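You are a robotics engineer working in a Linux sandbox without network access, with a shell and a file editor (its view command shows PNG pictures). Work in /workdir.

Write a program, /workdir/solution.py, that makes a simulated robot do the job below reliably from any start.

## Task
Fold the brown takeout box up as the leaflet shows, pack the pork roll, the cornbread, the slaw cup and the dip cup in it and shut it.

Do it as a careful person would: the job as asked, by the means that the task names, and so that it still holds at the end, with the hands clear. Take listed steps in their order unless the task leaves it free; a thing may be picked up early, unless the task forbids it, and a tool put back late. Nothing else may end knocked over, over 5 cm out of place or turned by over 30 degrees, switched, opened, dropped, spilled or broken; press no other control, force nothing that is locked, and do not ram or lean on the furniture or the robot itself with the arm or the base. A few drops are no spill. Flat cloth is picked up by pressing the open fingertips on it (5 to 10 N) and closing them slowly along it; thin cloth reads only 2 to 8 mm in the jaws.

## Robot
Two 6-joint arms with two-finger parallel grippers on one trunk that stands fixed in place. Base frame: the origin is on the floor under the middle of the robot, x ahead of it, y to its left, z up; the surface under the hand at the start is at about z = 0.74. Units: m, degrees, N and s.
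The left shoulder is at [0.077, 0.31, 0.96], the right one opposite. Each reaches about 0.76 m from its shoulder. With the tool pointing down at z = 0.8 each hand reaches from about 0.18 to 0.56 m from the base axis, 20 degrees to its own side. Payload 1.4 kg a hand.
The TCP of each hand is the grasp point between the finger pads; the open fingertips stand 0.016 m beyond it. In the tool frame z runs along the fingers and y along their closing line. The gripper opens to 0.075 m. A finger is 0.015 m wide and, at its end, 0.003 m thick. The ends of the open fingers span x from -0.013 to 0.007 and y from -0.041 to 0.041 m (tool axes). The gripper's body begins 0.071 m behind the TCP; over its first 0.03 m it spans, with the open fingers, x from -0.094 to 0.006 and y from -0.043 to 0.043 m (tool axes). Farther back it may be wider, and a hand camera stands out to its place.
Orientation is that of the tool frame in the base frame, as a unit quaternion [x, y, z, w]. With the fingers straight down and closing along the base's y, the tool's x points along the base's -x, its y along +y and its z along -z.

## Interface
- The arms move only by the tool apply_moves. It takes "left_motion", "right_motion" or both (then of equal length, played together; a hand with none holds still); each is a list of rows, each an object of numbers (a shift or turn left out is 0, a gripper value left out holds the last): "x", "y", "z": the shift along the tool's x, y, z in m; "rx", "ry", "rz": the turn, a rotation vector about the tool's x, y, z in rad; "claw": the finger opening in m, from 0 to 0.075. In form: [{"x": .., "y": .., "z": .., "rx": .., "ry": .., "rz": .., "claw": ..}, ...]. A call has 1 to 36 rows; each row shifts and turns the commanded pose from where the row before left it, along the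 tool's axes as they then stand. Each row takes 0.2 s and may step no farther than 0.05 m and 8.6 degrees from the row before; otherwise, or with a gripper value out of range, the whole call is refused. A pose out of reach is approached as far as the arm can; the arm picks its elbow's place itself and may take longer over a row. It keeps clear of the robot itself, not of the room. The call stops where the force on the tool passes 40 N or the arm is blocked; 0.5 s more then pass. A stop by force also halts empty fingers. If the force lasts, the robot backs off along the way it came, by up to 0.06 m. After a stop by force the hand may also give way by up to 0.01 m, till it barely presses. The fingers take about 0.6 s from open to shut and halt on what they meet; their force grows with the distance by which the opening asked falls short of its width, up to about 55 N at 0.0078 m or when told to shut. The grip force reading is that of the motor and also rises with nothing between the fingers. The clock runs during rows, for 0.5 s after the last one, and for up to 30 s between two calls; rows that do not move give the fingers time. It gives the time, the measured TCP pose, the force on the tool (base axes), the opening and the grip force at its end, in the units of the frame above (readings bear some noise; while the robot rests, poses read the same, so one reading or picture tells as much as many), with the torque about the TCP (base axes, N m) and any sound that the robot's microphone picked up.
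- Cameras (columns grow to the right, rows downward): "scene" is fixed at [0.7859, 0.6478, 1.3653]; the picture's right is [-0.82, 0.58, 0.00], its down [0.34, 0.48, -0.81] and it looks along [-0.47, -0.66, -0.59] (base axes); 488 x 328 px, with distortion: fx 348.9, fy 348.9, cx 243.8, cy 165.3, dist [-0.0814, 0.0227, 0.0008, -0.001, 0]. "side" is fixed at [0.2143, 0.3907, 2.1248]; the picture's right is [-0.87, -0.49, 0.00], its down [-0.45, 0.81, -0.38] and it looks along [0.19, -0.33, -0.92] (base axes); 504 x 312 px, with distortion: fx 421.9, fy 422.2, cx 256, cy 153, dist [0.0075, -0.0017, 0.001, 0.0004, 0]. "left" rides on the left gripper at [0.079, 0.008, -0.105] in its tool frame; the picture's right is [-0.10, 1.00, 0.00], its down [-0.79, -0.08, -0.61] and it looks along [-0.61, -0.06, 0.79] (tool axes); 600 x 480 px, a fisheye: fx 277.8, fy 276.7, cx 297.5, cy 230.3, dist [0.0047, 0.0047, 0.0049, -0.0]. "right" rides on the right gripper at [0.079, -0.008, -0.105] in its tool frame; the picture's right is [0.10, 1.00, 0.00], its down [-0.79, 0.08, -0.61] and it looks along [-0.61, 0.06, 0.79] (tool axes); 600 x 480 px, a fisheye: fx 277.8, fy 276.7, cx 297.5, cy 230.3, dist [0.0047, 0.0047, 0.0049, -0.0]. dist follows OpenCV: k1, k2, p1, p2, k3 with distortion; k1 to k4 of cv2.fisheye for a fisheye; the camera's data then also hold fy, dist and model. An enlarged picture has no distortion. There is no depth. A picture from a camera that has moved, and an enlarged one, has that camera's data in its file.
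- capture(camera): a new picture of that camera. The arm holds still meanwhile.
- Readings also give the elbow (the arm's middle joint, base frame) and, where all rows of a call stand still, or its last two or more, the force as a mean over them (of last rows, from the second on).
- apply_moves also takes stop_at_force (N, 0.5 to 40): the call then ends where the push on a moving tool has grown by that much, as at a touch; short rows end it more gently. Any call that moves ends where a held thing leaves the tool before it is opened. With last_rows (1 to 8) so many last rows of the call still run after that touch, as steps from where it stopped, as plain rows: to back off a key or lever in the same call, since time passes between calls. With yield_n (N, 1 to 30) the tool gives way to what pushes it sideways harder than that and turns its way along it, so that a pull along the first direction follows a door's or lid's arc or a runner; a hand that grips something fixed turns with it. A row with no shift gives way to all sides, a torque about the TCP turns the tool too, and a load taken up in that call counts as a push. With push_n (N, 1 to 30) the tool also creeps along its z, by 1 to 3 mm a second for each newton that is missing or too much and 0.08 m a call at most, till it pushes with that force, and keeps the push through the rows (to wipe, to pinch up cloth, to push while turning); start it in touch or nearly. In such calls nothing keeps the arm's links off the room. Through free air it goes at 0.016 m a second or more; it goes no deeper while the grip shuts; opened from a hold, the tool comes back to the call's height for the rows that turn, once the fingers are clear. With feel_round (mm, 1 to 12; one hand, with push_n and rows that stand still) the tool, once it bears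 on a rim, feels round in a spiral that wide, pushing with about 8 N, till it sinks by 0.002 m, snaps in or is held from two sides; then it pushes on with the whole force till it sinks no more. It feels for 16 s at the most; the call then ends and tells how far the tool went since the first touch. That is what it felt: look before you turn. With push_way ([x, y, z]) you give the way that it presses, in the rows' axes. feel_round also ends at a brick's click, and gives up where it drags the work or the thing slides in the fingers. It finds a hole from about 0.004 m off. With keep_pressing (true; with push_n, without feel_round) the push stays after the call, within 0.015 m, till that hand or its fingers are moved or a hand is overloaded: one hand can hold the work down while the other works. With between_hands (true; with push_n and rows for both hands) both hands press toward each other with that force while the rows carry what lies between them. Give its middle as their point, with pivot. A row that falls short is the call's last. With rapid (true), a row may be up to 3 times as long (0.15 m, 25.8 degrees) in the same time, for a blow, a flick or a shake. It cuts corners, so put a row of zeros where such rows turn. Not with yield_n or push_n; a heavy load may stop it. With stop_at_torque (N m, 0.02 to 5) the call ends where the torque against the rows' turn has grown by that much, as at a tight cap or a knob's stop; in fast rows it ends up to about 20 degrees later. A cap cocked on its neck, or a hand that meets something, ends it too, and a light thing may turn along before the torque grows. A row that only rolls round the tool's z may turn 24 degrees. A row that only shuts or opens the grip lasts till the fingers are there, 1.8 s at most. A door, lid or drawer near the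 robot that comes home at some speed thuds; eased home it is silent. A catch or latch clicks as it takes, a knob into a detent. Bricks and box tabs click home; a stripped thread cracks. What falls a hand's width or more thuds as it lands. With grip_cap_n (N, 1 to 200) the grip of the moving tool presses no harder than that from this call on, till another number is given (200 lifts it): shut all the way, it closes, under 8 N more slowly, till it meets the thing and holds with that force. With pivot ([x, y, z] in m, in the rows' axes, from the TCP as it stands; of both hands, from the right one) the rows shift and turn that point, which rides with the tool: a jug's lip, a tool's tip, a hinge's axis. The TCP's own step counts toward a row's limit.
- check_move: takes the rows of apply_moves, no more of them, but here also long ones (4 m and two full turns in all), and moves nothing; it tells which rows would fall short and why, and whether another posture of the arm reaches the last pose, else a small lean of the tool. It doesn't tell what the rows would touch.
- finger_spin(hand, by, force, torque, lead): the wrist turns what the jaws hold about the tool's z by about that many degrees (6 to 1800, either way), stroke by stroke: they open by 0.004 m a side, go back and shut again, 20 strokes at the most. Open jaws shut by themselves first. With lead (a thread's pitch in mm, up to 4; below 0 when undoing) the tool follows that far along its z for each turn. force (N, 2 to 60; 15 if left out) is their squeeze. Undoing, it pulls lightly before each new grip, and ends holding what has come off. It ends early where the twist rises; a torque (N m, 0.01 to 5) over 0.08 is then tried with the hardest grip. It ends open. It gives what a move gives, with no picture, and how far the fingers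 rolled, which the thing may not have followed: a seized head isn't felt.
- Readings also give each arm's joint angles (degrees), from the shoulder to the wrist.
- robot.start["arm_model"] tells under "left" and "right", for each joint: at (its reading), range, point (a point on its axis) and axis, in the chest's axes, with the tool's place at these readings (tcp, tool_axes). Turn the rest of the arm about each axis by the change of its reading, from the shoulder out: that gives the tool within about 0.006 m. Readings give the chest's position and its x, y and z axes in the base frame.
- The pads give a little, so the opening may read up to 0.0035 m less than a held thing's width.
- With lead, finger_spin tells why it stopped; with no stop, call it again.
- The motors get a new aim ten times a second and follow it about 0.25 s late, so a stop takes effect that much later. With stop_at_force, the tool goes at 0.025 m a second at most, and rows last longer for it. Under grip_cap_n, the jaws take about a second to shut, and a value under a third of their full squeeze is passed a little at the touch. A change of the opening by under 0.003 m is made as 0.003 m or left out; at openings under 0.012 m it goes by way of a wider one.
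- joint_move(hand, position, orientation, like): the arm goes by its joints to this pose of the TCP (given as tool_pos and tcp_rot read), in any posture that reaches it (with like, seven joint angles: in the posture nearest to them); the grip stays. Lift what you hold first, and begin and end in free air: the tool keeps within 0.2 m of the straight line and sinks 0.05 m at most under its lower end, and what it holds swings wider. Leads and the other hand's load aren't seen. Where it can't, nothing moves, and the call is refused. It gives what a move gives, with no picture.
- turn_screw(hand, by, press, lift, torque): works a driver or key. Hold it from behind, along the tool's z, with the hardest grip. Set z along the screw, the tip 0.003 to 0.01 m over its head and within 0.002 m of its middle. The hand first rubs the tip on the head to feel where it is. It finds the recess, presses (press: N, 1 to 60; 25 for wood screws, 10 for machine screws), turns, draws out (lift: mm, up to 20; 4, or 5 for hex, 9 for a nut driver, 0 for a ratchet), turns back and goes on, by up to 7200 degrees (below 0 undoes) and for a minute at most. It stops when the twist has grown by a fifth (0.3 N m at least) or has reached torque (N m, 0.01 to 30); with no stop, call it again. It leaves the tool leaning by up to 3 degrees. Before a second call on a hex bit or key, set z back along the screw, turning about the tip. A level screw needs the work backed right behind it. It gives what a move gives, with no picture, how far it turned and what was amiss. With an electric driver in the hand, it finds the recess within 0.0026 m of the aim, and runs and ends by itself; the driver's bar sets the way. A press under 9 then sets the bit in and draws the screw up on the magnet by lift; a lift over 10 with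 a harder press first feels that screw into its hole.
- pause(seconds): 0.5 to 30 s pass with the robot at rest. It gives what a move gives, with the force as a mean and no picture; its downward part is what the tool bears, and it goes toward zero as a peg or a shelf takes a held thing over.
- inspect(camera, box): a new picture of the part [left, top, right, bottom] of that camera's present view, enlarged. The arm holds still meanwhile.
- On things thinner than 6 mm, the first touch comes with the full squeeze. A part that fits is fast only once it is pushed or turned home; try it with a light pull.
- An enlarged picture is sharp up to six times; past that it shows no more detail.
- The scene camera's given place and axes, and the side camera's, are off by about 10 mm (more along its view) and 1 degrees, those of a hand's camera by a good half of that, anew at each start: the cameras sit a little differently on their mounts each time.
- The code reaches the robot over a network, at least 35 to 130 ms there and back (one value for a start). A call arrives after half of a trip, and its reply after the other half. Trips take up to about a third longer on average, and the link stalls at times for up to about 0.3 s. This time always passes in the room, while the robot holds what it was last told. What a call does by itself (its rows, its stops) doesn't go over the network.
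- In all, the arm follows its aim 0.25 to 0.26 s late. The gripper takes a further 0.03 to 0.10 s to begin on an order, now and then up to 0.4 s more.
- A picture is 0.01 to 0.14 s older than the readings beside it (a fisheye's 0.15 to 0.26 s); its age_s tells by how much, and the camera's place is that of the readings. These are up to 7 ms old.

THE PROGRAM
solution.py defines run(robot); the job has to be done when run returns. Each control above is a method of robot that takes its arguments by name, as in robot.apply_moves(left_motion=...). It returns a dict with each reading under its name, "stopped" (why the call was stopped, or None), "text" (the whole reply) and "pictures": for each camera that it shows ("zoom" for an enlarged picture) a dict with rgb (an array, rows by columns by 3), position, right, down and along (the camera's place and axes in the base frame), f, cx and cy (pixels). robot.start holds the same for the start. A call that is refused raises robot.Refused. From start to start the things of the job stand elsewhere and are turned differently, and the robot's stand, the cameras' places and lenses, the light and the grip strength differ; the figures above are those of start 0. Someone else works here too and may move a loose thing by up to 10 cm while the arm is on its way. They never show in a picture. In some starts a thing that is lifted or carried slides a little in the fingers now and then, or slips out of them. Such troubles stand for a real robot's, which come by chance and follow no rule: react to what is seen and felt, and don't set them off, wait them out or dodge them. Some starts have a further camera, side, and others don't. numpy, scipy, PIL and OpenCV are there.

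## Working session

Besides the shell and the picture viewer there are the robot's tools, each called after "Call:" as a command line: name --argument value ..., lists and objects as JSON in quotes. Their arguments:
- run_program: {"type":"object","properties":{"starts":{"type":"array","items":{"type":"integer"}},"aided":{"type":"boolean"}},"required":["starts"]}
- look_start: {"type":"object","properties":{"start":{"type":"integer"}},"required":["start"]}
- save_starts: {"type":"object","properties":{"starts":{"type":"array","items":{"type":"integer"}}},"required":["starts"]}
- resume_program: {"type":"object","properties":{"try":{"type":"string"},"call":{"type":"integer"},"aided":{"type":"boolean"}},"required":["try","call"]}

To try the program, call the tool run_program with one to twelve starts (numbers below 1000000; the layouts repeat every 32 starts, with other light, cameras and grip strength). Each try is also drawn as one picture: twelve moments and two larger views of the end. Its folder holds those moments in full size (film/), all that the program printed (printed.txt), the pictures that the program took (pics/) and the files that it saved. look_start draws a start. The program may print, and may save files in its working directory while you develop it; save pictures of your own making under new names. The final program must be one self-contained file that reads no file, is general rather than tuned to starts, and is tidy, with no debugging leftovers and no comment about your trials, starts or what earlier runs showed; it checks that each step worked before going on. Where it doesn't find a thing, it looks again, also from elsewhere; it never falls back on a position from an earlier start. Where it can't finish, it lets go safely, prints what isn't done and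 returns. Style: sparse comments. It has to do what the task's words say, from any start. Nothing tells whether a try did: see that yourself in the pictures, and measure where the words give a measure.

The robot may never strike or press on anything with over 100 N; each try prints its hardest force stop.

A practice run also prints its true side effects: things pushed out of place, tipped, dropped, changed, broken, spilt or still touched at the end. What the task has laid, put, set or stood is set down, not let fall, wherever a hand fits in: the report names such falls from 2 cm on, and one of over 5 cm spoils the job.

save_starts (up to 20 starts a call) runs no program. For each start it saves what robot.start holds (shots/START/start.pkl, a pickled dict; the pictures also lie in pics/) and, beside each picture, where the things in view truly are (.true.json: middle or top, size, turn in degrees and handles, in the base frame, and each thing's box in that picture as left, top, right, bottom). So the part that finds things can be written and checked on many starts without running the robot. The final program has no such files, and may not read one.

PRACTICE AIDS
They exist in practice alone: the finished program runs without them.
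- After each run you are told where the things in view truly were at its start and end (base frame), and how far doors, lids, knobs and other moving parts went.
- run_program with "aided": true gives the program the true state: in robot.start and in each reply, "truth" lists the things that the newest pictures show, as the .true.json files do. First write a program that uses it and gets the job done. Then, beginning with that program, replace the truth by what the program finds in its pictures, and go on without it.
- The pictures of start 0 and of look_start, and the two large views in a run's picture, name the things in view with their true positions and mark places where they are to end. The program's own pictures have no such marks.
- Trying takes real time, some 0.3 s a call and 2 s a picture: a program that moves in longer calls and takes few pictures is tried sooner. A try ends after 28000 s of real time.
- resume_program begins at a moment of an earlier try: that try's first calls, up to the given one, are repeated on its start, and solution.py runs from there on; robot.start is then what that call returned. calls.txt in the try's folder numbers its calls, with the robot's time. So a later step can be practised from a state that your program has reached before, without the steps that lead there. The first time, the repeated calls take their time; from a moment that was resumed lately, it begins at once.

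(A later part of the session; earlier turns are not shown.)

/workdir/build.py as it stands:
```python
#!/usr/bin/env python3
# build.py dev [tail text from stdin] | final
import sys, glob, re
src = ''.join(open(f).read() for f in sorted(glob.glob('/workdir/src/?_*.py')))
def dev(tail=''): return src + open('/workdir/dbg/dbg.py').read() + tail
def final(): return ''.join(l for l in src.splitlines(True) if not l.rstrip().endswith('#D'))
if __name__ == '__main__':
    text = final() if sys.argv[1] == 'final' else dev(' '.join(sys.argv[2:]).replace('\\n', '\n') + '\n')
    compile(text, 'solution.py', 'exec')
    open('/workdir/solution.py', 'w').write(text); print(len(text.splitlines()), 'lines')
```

```bash
cd /workdir && cat src/a_core.py src/b_model.py
```

```text
import copy
import re
from collections import namedtuple

import cv2
import numpy as np
from scipy.optimize import least_squares
from scipy.spatial.transform import Rotation as Rot

TABLE = 0.74
CARD = 0.003
WIDE = 0.075
UP = np.array([0.0, 0.0, 1.0])
ZERO = np.zeros(3)
TIP = np.array([0.0, 0.0, 0.016])
WRIST = np.array([0.0447, 0.0, 0.182])
UPPER, FORE, HAND = 0.264, 0.2522, 0.074
GAINS = np.array([80.0, 80, 80, 10, 10, 10])
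LIMITS = np.array([[-148, -88, 16, -88, -88, -118], [173, 118, 175, 88, 88, 118]])
SIDE = {'left': 1, 'right': -1}
RANDOM = np.random.default_rng(1)


class Failed(Exception):
    pass


def vec(*v):
    return np.array(v, float)


def combos(*axes):
    return [a.ravel() for a in np.meshgrid(*axes)]


def norm(v):
    return np.linalg.norm(v, axis=-1)


def unit(v):
    v = np.asarray(v, float)
    return v / np.maximum(norm(v), 1e-12)[..., None]


def capped(v, most):
    return v * min(1.0, most / max(norm(v), 1e-9))


def expm(v):
    return cv2.Rodrigues(np.asarray(v, float))[0]


def logm(R):
    return Rot.from_matrix(R).as_rotvec()


def sind(a):
    return np.sin(np.radians(a))


def cosd(a):
    return np.cos(np.radians(a))


def about(k, a):
    R = np.zeros(np.shape(a) + (3, 3))
    i, j = (k + 1) % 3, (k + 2) % 3
    R[..., k, k] = 1
    R[..., i, i] = R[..., j, j] = cosd(a)
    R[..., j, i] = sind(a)
    R[..., i, j] = -R[..., j, i]
    return R


def rx(a):
    return about(0, a)


def ry(a):
    return about(1, a)


def rz(a):
    return about(2, a)


def hor(az):
    return rz(az)[..., 0]


def lean(az, tilt):
    """Direction that is tilted from straight down toward the azimuth."""
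    return (rz(az) @ ry(180 - np.asarray(tilt)))[..., 2]


def frame(z, x):
    """Tool axes from the fingers' direction and the camera's side."""
    z = unit(z)
    y = unit(np.cross(z, x))
    return np.stack([np.cross(y, z), y, z + 0 * y], -1)


def azimuth(v):
    return np.degrees(np.arctan2(v[..., 1], v[..., 0]))


def wrap(a):
    return (a + 180) % 360 - 180


def shoulder(name):
    return vec(0.06, 0.3 * SIDE[name], 0.96)


def ik(name, tip, R):
    """Joint angles for fingertip poses, and the reach left over."""
    w = tip - R @ WRIST - shoulder(name)
    a = azimuth(w)
    L = rz(-a) @ R
    yaw = np.degrees(np.arcsin(np.clip(L[..., 1, 2], -1, 1)))
    pitch = np.degrees(np.arctan2(L[..., 0, 2], L[..., 2, 2])) % 360
    r = norm(w[..., :2]) - 0.02 - HAND * sind(pitch)
    h = w[..., 2] - HAND * cosd(pitch)
    d = np.hypot(r, h)
    el = np.arccos(np.clip((d * d - UPPER ** 2 - FORE ** 2) / (2 * UPPER * FORE), -1, 1))
    sh = np.degrees(np.arctan2(r, h) - np.arctan2(FORE * np.sin(el), UPPER + FORE * np.cos(el)))
    el = np.degrees(el) + 13.76
    roll = azimuth((rx(yaw) @ ry(-pitch) @ L)[..., 0])
    return np.stack([a, sh, el, pitch - sh - el, yaw, roll], -1), UPPER + FORE - d


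def links(name, q):
    """Shoulder, elbow, wrist joints and fingertip, and the tool's axes."""
    a, sh, el, bend, yaw, roll = np.moveaxis(q, -1, 0)
    A = rz(a)
    pts = [shoulder(name) + A[..., 0] * 0.02]
    for length, angle in ((UPPER, sh), (FORE, sh + el - 13.76), (HAND, sh + el + bend)):
        pts.append(pts[-1] + (A @ ry(angle))[..., 2] * length)
    R = A @ ry(sh + el + bend) @ rx(-yaw) @ rz(roll)
    return pts + [pts[-1] + R @ WRIST], R


def fk(name, q):
    pts, R = links(name, q)
    return pts[-1], R


def jacobian(name, q):
    """Fingertip shift and turn for each joint's turn."""
    pts, R = links(name, q)
    A = rz(q[..., 0])
    axes = [A[..., 2], A[..., 1], A[..., 1], A[..., 1], -(A @ ry(q[..., 1:4].sum(-1)))[..., 0], R[..., 2]]
    points = [shoulder(name), *pts[:4], pts[3]]
    return np.stack([np.concatenate([np.cross(a, pts[4] - p), a], -1) for a, p in zip(axes, points)], -1)


def loaded(name, q, force):
    """The angles that the soft joints must be asked for to push with this force."""
    return q + np.degrees(force @ jacobian(name, q)[..., :3, :] / GAINS)


def slack(q):
    return np.minimum(q - LIMITS[0], LIMITS[1] - q).min(-1)


def mirrored(points):
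    return [(-x, y) for x, y in points[::-1]]


def both_halves(points):
    return points + mirrored(points)


def make_panels():
    """Parent, hinge point, way out from the hinge and outline of each panel on the flat blank."""
    ear = [(104.8, 88.3), (152.5, 88.3), (152.5, 128), (142.3, 147.7), (104.8, 147.7)]
    wing = [(97, 150.7), (106, 152.4), (115, 158.7), (124, 169), (133, 182.7), (141.5, 200.4), (141.5, 293), (97, 310)]
    side = [(101.6, -88.8), (154.4, -88.8), (154.4, 88.8), (101.6, 88.8)]
    table = {
        'base': (None, (0, 0), (0, 1), both_halves([(101.6, -91.5), (101.6, 91.8)])),
        'front': ('base', (0, -91.5), (0, -1), both_halves([(102.6, -144.6), (102.6, -91.5)])),
        'top': ('front', (0, -144.6), (0, -1), both_halves([(99, -151.3), (99, -144.6)])),
        'inner': ('top', (0, -151.3), (0, -1), both_halves([(95.9, -202), (98.7, -151.3)])),
        'back': ('base', (0, 91.8), (0, 1), both_halves([(101.1, 91.8), (101.1, 144.7)])),
        'lid': ('back', (0, 144.7), (0, 1), both_halves([(97.2, 144.7), (97.2, 317.6)])),
        'flap': ('lid', (0, 317.6), (0, 1), both_halves([(91.5, 317.6), (80, 362)])),
    }
    for name, s, turn in (('near', 1, list), ('far', -1, mirrored)):
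        table[name] = 'base', (s * 101.6, 0), (s, 0), turn(side)
        table[name + ' back ear'] = name, (s * 128.6, 88.3), (0, 1), turn(ear)
        table[name + ' front ear'] = name, (s * 128.6, -88.3), (0, -1), turn([(x, -y) for x, y in ear[::-1]])
        table[name + ' wing'] = 'lid', (s * 97, 247), (s, 0), turn(wing)
    return {name: (parent, vec(*hinge, 0) / 1000, vec(*out, 0), np.c_[outline, np.zeros(len(outline))] / 1000)
            for name, (parent, hinge, out, outline) in table.items()}


PANELS = make_panels()
CHAIN = 'front', 'top', 'inner'
WALLS, FRONT_EARS, BACK_EARS = ('near', 'far'), ('far front ear', 'near front ear'), ('far back ear', 'near back ear')
EARS, TUCKS = FRONT_EARS + BACK_EARS, ('far wing', 'near wing', 'flap')


def rim_of(outline, gap):
    """Points along a convex outline that runs anticlockwise, and the ways out from them."""
    points, ways = [], []
    for a, b in zip(outline, np.roll(outline, -1, 0)):
        count = int(round(norm(b - a) / gap))
        points += [a + (b - a) * (k + 0.5) / count for k in range(count)]
        ways += [np.cross(unit(b - a), UP)] * count
    return np.array(points), np.array(ways)


def sides_of(outline):
    """Rows (a, b, c) for which a x + b y + c is the distance outside each side."""
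    ways = np.cross(unit(np.roll(outline, -1, 0) - outline), UP)
    return np.resize(np.c_[ways[:, :2], -(ways * outline).sum(1)], (8, 3))


def lineage(name):
    return [name] + lineage(PANELS[name][0]) if PANELS[name][0] else []


NAMES = list(PANELS)
SIDES = np.array([sides_of(panel[3]) for panel in PANELS.values()])
CARRIES = np.array([[hinge in lineage(name) for hinge in NAMES] for name in NAMES])
RIMS = [rim_of(panel[3], 0.009) for panel in PANELS.values()]
RIM, RIM_OUT = (np.concatenate(part) for part in zip(*RIMS))
OWNER = np.repeat(np.arange(len(NAMES)), [len(rim[0]) for rim in RIMS])
CREASED = (((RIM + RIM_OUT * 0.0015 + UP) @ SIDES.transpose(0, 2, 1)).max(-1) < 0).any(0)


def across(P, eye, along, out):
    """Ways out from edges, square to them and to the lines of sight."""
    N = unit(np.cross(along, P - eye))
    return N * np.sign((N * out).sum(-1))[:, None]


class Placed:
    """Something that stands on the table."""

    floor = TABLE

    def __init__(self, x, y, yaw):
        self.set(x, y, yaw)

    def set(self, x, y, yaw):
        self.c, self.yaw, self.R = vec(x, y, self.floor), yaw, rz(yaw)

    @property
    def pose(self):
        return vec(*self.c[:2], self.yaw)

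    def w(self, *p):
        return self.c + np.array(p[0] if len(p) == 1 else p, float) @ self.R.T

    def b(self, p):
        return (p - self.c) @ self.R


class Box(Placed):
    tint = 'card'

    def __init__(self, x, y, yaw, angles=None):
        super().__init__(x, y, yaw)
        self.angles = dict.fromkeys(PANELS, 0.0) | (angles or {})

    def bent(self, angles):
        return Box(*self.pose, self.angles | angles)

    def moved(self, pose):
        return Box(*pose, self.angles)

    def place(self, name, above=None):
        """Turn and shift that carry the panel from the flat blank to where it is."""
        parent, hinge, out, _ = PANELS[name]
        if parent is None:
            return self.R, self.c + UP * CARD / 2
        R, t = above or self.place(parent)
        turned = R @ expm(vec(out[1], -out[0], 0) * np.radians(self.angles[name]))
        return turned, t + (R - turned) @ hinge

    def places(self):
        found = {}
        for name, panel in PANELS.items():
            found[name] = self.place(name, found.get(panel[0]))
        return [np.array(part) for part in zip(*found.values())]

    def hinge(self, name):
        """Middle of the hinge, and the panel's axes: out from the hinge, along it, off the inner face."""
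        R, t = self.place(name)
        _, hinge, out, _ = PANELS[name]
        return t + R @ hinge, R @ np.array([out, (-out[1], out[0], 0), UP]).T

    def slab(self, name, place=None):
        R, t = place or self.place(name)
        outline = PANELS[name][3]
        low, high = outline.min(0), outline.max(0)
        return t + R @ (low + high) / 2, R, (high - low + UP * CARD) / 2

    def slabs(self, skip=()):
        """The panels that stand up from the table."""
        slabs = [self.slab(name, place) for name, place in zip(NAMES, zip(*self.places())) if name not in skip]
        return [s for s in slabs if s[0][2] > TABLE + CARD]

    def shape(self):
        return [self.slab(name, place) for name, place in zip(NAMES, zip(*self.places()))]

    def rim(self):
        R, t = self.places()
        return np.einsum('nij,nj->ni', R[OWNER], RIM) + t[OWNER]

    def edges(self, eye, picked=slice(None)):
        """The panels' outlines as seen from there: points, ways out, and whether card lies before or behind them."""
        R, t = self.places()
        rim, rim_out, owner = RIM[picked], RIM_OUT[picked], OWNER[picked]
        local = np.einsum('pji,pj->pi', R, eye - t)
        sight = local[owner] - rim
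        face = np.sign(sight[:, 2]) * -np.sign((sight * rim_out).sum(1))
        out, up = np.einsum('nij,nj->ni', R[owner], rim_out), R[owner, :, 2]
        P = np.einsum('nij,nj->ni', R[owner], rim) + t[owner] + up * face[:, None] * CARD / 2
        N = across(P, eye, np.cross(up, out), out + up * face[:, None])
        rays = (P + N * 0.003 - eye) @ R
        depth = -local[:, None, 2] / (rays[..., 2] + 1e-12)
        hit = ((local[:, None] + rays * depth[..., None] + UP) @ SIDES.transpose(0, 2, 1)).max(-1) < 0.001
        hit[owner, np.arange(len(owner))] = False
        return P, N, (hit & (depth < 0.992)).any(0), hit.any(0)

    def contour(self, eye):
        P, N, _, backed = self.edges(eye)
        return P[~backed], N[~backed], OWNER[~backed]

    def marks(self, eye, gap):
        """Tints, the points where they should show or not, and the weights of these."""
        P, N, _ = self.contour(eye if self.slabs() else self.c + 100 * UP)
        P, N = (a[::len(a) // (30 if gap > 0.03 else 60) + 1] for a in (P, N))
        N = N * gap * np.resize([0.5, 1.4, 0.9], (len(N), 1))
        return [('card', P - N, 1.2), ('card', P + N, -0.8)]


class Leaflet(Placed):
    FOOT, HALF, HEIGHT, TILT = vec(0, -0.0965, 0.002), 0.21, 0.297, rx(62.5)
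    DRAWINGS = (-0.098, 0.052, 0.025), (0.102, 0.045, 0.022), (0.152, 0.143, 0.015), (-0.148, 0.222, 0.01)

    def sheet(self, u, v):
        return self.w(self.FOOT + np.stack(np.broadcast_arrays(u, v, 0), -1) @ self.TILT.T)

    def slabs(self):
        sheet = self.sheet(0, self.HEIGHT / 2), self.R @ self.TILT, vec(self.HALF + 0.01, self.HEIGHT / 2 + 0.01, 0.012)
        return [sheet, (self.w(0, 0.01, 0.01), self.R, vec(self.HALF, 0.095, 0.01))]

    def marks(self, eye, gap):
        def border(out, top):
            u, v = np.linspace(-0.19, 0.19, 10), np.linspace(0.02, top, 5)
            return np.r_[self.sheet(u, -out), self.sheet(self.HALF + out, v), self.sheet(-self.HALF - out, v)]

        brown = [self.sheet(u + r * cosd(a), v + r * sind(a)) for u, v, r in self.DRAWINGS for a in (45, 135, 225, 315)]
        white = self.sheet(*np.meshgrid((-0.18, -0.02, 0.04, 0.17), (0.03, 0.07))).reshape(-1, 3)
        return [('paper', np.r_[border(-min(gap, 0.015), 0.28), white], 1), ('paper', border(gap, 0.1), -0.7), ('card', np.array(brown), 1.5)]


class Food(Placed):
    KINDS = {'pork roll': ('card', 0.125, 0.052, 0.038), 'cornbread': ('yellow', 0.052, 0.052, 0.034),
             'slaw cup': ('green', 0.056, 0.056, 0.04), 'dip cup': ('red', 0.05, 0.05, 0.032)}

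    def __init__(self, name, x, y, yaw, floor=TABLE):
        self.name, self.floor, self.tint, self.size = name, floor, self.KINDS[name][0], vec(*self.KINDS[name][1:])
        self.round, self.long = 'cup' in name, name == 'pork roll'
        self.wide, self.loose = min(WIDE, self.size[1] + 0.022), self.size[1] + 0.009
        super().__init__(x, y, yaw)

    def slabs(self):
        middle, half = self.c + UP * self.size[2] / 2, self.size / 2
        return [(middle, rz(a), half * [0.98, 0.55, 1]) for a in (0, 60, 120)] if self.round else [(middle, self.R, half)]

    def balls(self):
        spots = self.w(np.outer((-0.037, 0, 0.037) if self.long else (0,), (1, 0, 0)) + UP * 0.02)
        return spots, np.full(len(spots), self.size[1] / 2 + 0.005 * (not self.round))

    def turns(self):
        """Turns after which it looks the same."""
        return np.arange(0, 360, 15 if self.round else 180 if self.long else 90)

    def grips(self):
        """Fingertip places and tool axes in its own frame, for each turn and each kind of grip, and the drawbacks of the kinds."""
        alongs = (0, -0.02, 0.02, -0.04, 0.04) if self.long else (0, -0.006) if self.round else (0, -0.012, -0.022)
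        pitch, side, along = combos(np.arange(-30, 56, 6.0), (0, -10, 10, -20, 20), alongs)
        Rs = rx(side) @ ry(-pitch) @ frame(-UP, vec(-1, 0, 0))
        low = 0.008 + lowest(Rs, self.size[1] + 0.012)
        depth = np.clip(self.size[2] * 0.55 - low, 0.004, 0.01)
        tips = np.c_[along, 0 * along, np.maximum(low, self.size[2] * 0.3)] + Rs[..., 2] * [1, 1, 0] * depth[:, None]
        flaws = np.abs(pitch) / 250 + np.abs(side) / 50 + np.abs(along) * (15 if self.long else 30)
        return tips @ rz(-self.turns()), rz(self.turns())[:, None] @ Rs, flaws

    def corners(self):
        """Corners of its coloured part: the whole of it, or the pork roll's label."""
        x, y, top = self.size * [0.5, 0.5, 1]
        if self.round:
            return np.concatenate([hor(np.arange(0, 360, 15)) * x * r + UP * z for r, z in ((1, top - 0.001), (1, top - 0.003), (0.8, 0))])
        ends = [(0.0255, 0.0105, top)] if self.long else [(x - a, y - b, z) for z in (0.002, top - 0.002) for a, b in ((0.003, 0.0005), (0.0005, 0.003))]
        return np.array([(i * a, j * b, z) for a, b, z in ends for i in (1, -1) for j in (1, -1)])

    def marks(self, eye, gap):
        P = self.w(self.corners())
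        Q = (P - eye) @ frame(P.mean(0) - eye, vec(1, 0.3, 0))
        Q = np.float32(Q[:, :2] / Q[:, 2:] * norm(eye - self.c) * 1000)
        hull = cv2.convexHull(Q, returnPoints=False)[:, 0]
        hull = np.r_[hull, hull[0]]
        done = np.r_[0, np.cumsum(norm(np.diff(Q[hull], axis=0)))]
        A, B = (np.stack([np.interp((np.arange(36) + share) / 36 * done[-1], done, v) for v in P[hull].T], 1) for share in (0.45, 0.55))
        N = across(A, eye, B - A, A - P.mean(0)) * np.resize([0.5, 1.4, 0.9], (36, 1))
        inside, outside = A - N * min(gap, 0.005), A + N * gap
        if self.long:
            foil = self.w([(x, y, self.size[2]) for x in (-0.05, -0.038, 0.038, 0.05) for y in (-0.012, 0, 0.012)])
            return [('card', inside, 1.2), ('card', outside, -0.8), ('paper', foil, 0.8), ('card', foil, -0.8)]
        if self.round:
            return [((self.tint, 'paper'), inside, 0.6), (self.tint, inside, 0.6), (self.tint, outside, -0.8)]
        return [('card', inside, 0.5), ('card', outside, -0.3 * (self.floor == TABLE)), ('yellow', inside, 0.7), ('yellow', outside, -0.7)]


class Table:
    def __init__(self, yaw, reaches):
        self.yaw, self.outs, self.reaches = yaw, hor(yaw + np.arange(0, 360, 90)), reaches

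    def bear(self, P):
        """Puts the edges that weren't seen just beyond these points, which are known to lie on the table."""
        least = (P @ self.outs.T).max(0)
        self.reaches = np.where(self.reaches > least - 0.02, self.reaches, least + 0.03)

    def inside(self, P):
        """How far the points lie within the table's edges."""
        return (self.reaches - P @ self.outs.T).min(-1)


def span(name):
    _, hinge, out, outline = PANELS[name]
    return ((outline - hinge) @ out).max()


def hand_balls(width):
    """Balls that fill the hand, in the tool's axes from the fingertip; the tips come first."""
    balls = []
    for depth, count in ((2, 2), (8, 3), (15, 3), (23, 4), (32, 4), (43, 4), (55, 4), (68, 4)):
        r = max(1.5, np.interp(depth, (0, 28, 68), (2, 6.5, 23.5)) / 2)
        for x in np.linspace(6 - r, -7 - 0.93 * depth + r, count):
            balls += [(x, s * (width * 500 + r), -depth, r) for s in (1, -1)]
    balls += [(x, y, -88, 15) for x in (-8, -32, -56, -82) for y in (-30, 0, 30)]
    balls += [(-45, 0, -125, 32), (-45, 0, -165, 30), (-82, 0, -116, 17), (85, 0, -132, 20)] + [(x, 0, -134, 8) for x in (5, 25, 45)]
    return np.array(balls) / 1000


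WRIST_BALLS = np.array([(-70, 0, 78, 33), (-70, 0, 55, 31), (-25, 0, 66, 32), (-3, 0, 10, 47)]) / 1000
FOREARM_BALLS = np.array([(0, 0, -42, 40), (0, 0, -100, 35), (0, 0, -150, 38), (0, 0, -195, 48), (10, 0, -240, 70)]) / 1000


FINGERS = 56


def body(name, q, width=0.0):
    pts, R = links(name, q)
    swing, slope = rz(q[..., 0]), q[..., 1] + q[..., 2]
    parts = (pts[4], R, hand_balls(width)), (pts[2], swing @ ry(slope + q[..., 3]), WRIST_BALLS), (pts[2], swing @ ry(slope), FOREARM_BALLS)
    centres = [p[..., None, :] + balls[:, :3] @ np.swapaxes(axes, -1, -2) for p, axes, balls in parts]
    return np.concatenate(centres, -2).astype(np.float32), np.concatenate([balls[:, 3] for _, _, balls in parts]).astype(np.float32)


def coarse(centres, radii):
    keep = (radii > 0.0075) | (np.arange(len(radii)) < 2)
    return centres[..., keep, :], radii[keep]


def bulk(centres, radii):
    keep = np.nonzero(radii > 0.0195)[0]
    return centres[..., keep, :], radii[keep]


def slab_gap(centres, radii, slabs):
    flat = centres.reshape(-1, 3).T
    gap = np.ones(flat.shape[1], np.float32)
    for middle, R, half in slabs:
        d = np.abs(np.float32(R.T) @ flat - np.float32(middle @ R)[:, None]) - np.float32(half)[:, None]
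        gap = np.minimum(gap, np.sqrt((np.maximum(d, 0) ** 2).sum(0)) + np.minimum(d.max(0), 0))
    return (gap.reshape(centres.shape[:-1]) - radii).min(-1)


def ball_gap(centres, radii, others, other_radii):
    flat = centres.reshape(-1, 3)
    pairs = (-2 * others) @ flat.T
    pairs += (others ** 2).sum(1)[:, None] + np.float32(1e-6)
    pairs += (flat ** 2).sum(1)
    np.sqrt(np.abs(pairs, out=pairs), out=pairs)
    pairs -= other_radii[:, None]
    return (pairs.min(0).reshape(centres.shape[:-1]) - radii).min(-1)


def jut(R, way, width=0.0):
    """How far the chisel-shaped tips stand out that way from the point between them."""
    d = way @ R
    return np.maximum(0.006 * d[..., 0], -0.007 * d[..., 0]) + (width / 2 + 0.002) * np.abs(d[..., 1])


def lowest(R, width=0.0):
    return jut(R, -UP, width)


TRUNK = [(vec(*middle), np.eye(3), vec(*half)) for middle, half in (
    ((0.03, 0, 0.826), (0.134, 0.435, 0.035)), ((0, 0, 0.9), (0.14, 0.12, 0.06)),
    ((0.06, 0.3, 0.94), (0.055, 0.05, 0.1)), ((0.06, -0.3, 0.94), (0.055, 0.05, 0.1)))]


RAIL = np.array([(x, y, z, 16) for x, z in ((-5, -92), (-12, -110)) for y in (-60, -40, -20, 0, 20, 40, 60)]) / 1000


def screen(name, q, width):
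    """Balls that cover all of the arm that a camera may see."""
    centres, radii = body(name, q, width)
    pts, R = links(name, q)
    rail, upper = pts[4][..., None, :] + RAIL[:, :3] @ np.swapaxes(R, -1, -2), np.linspace(pts[0], pts[1], 7, axis=-2)
    return np.concatenate([centres, rail, upper], -2), np.concatenate([radii, RAIL[:, 3], np.full(7, 0.05)])
```

```bash
cd /workdir && cat mock.py | head -150; cat x_full.txt; cat ed.py; cat ld.py
```

```text
import sys, os, pickle, time
os.environ['OMP_NUM_THREADS']='1'; os.environ['OPENBLAS_NUM_THREADS']='1'
sys.path.insert(0,'/workdir')
import build
exec(compile(build.dev(),'/workdir/mock_src.py','exec')); open('/workdir/mock_src.py','w').write(build.dev())
LAY=pickle.load(open('/workdir/layouts.pkl','rb'))
def table_of(l):
    yaw=azimuth(l['outs'][0]); t=Table(yaw,np.full(4,9.0))
    for o,r in zip(l['outs'],l['reach']): t.reaches[np.argmax(t.outs@o)]=r
    k=np.argmin(np.abs(wrap(yaw+np.arange(0,360,90)-l['box'][2])))
    return Table(yaw+90*k,np.roll(t.reaches,-k))
class Mock:
    class Refused(Exception): pass
    def __init__(s,n):
        s.start=pickle.load(open(f'/workdir/shots/{n if n!=31 else 63}/start.pkl','rb')); s.t=0; s.job=None; s.hold=None; s.rows=0
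    def reply(s):
        r={'stopped':None,'text':'','t':s.t}
        fr=sys._getframe(); names=[]
        while fr: names.append(fr.f_code.co_name); fr=fr.f_back
        for a in s.job.arms:
            p,R=fk(a.name,a.joints(*a.goal)); w=a.claw; sq=0
            if a.claw==0 and 'carry' in names and 'hover' not in names: w=0.048
            if a.claw<0.01 and ('haul' in names or 'lock_front' in names) and 'travel' not in names and 'pair' not in names: w=0.01
            if 'nip' in names: sq=10
            r|={a.name+'_tool_pos':p-R@TIP,a.name+'_tcp_rot':Rot.from_matrix(R).as_quat(),a.name+'_gripper_width':w,a.name+'_finger_force':sq,a.name+'_joint angles':[0]*7}
        if 'lock_front' in names and s.cap==14: r['text']='left heard: click, click'
        return r
    def apply_moves(s,left_motion=None,right_motion=None,grip_cap_n=None):
        s.cap=grip_cap_n
        for m in (left_motion,right_motion):
            for r in m or []:
                assert norm(vec(r['x'],r['y'],r['z']))<=0.05 and np.degrees(norm(vec(r['rx'],r['ry'],r['rz'])))<=8.6 and 0<=r.get('claw',0)<=0.075,r
        n=len(left_motion or right_motion); assert 1<=n<=36
        s.t+=0.2*n+0.65; s.rows+=n; return s.reply()
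    def pause(s,seconds): s.t+=seconds; return s.reply()
class MJob(Job):
    def setup(s,l):
        s.box=Box(*l['box']); s.leaflet=Leaflet(*l['leaflet']); s.table=table_of(l); s.foods={k:Food(k,*v) for k,v in l['foods'].items()}; s.watch(); s.events=[]
    def shot(s,*a,**k): return None
    def look(s,turned=(),spread=0.0,hands=None):
        if not hands: s.watch()
        else: s.box.angles[turned[0]]+=4
    def glance(s,arm): pass
    def spot(s,name,shots,near,spread,floor=TABLE): return s.foods[name]
    def drag(s,arm,spot,stance,goal):
        s.events.append('D%.0f'%(norm(goal.c-s.box.c)*1000)); super().drag(arm,spot,stance,goal)
    def haul(s,o): c=s.box.c; super().haul(o); s.events.append('H%.0f'%(norm(c-s.box.c)*1000))
    def shelve(s,name,claimed): s.events.append('S:'+name[:4]); super().shelve(name,claimed)
    def do(s,step): super().do(step); s.events.append(abbr(step))
    def recover(s,step): s.events.append('!'+abbr(step).upper()); super().recover(step)
def play_layout(n):
    global TAP,LOG,NOTES
    os.makedirs(f'/tmp/mock/{n}',exist_ok=True); os.chdir(f'/tmp/mock/{n}'); os.system('rm -f ck_*'); LOG=NOTES=None
    m=Mock(n); TAP=Tap(m); job=m.job=MJob(TAP); c=time.process_time(); res='ok'
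    job.setup(LAY[n])
    try: job.work()
    except Failed as e: res='FAILED '+str(e)
    _print(n,res,'t %.0f calls %d cpu %.0f'%(m.t,TAP.n,time.process_time()-c),' '.join(job.events),flush=True)
    return job
if __name__=='__main__':
    for n in sys.argv[1:]:
        try: play_layout(int(n))
        except Exception: _print(n,traceback.format_exc())
TRIES = 4
TROUBLES = 10
HALT = lambda job, step: TAP.t > 1750
def sub(f,a,b,n=1):
    import glob
    f=glob.glob('/workdir/src/'+f+'*.py')[0] if '/' not in f else f
    s=open(f).read(); assert s.count(a)>=1,('missing',f,a); assert n==0 or s.count(a)==n,('count',f,a,s.count(a)); open(f,'w').write(s.replace(a,b))
import sys,os
_argv=sys.argv[:]; sys.argv=sys.argv[:1]
exec(open('/workdir/mock.py').read().split("if __name__")[0])
os.chdir('/workdir'); sys.argv=_argv
def notes(run):
    f=open(f'/workdir/runs/{run}/notes.pkl','rb')
    while True:
        try: yield Un(f).load()
        except EOFError: return
```

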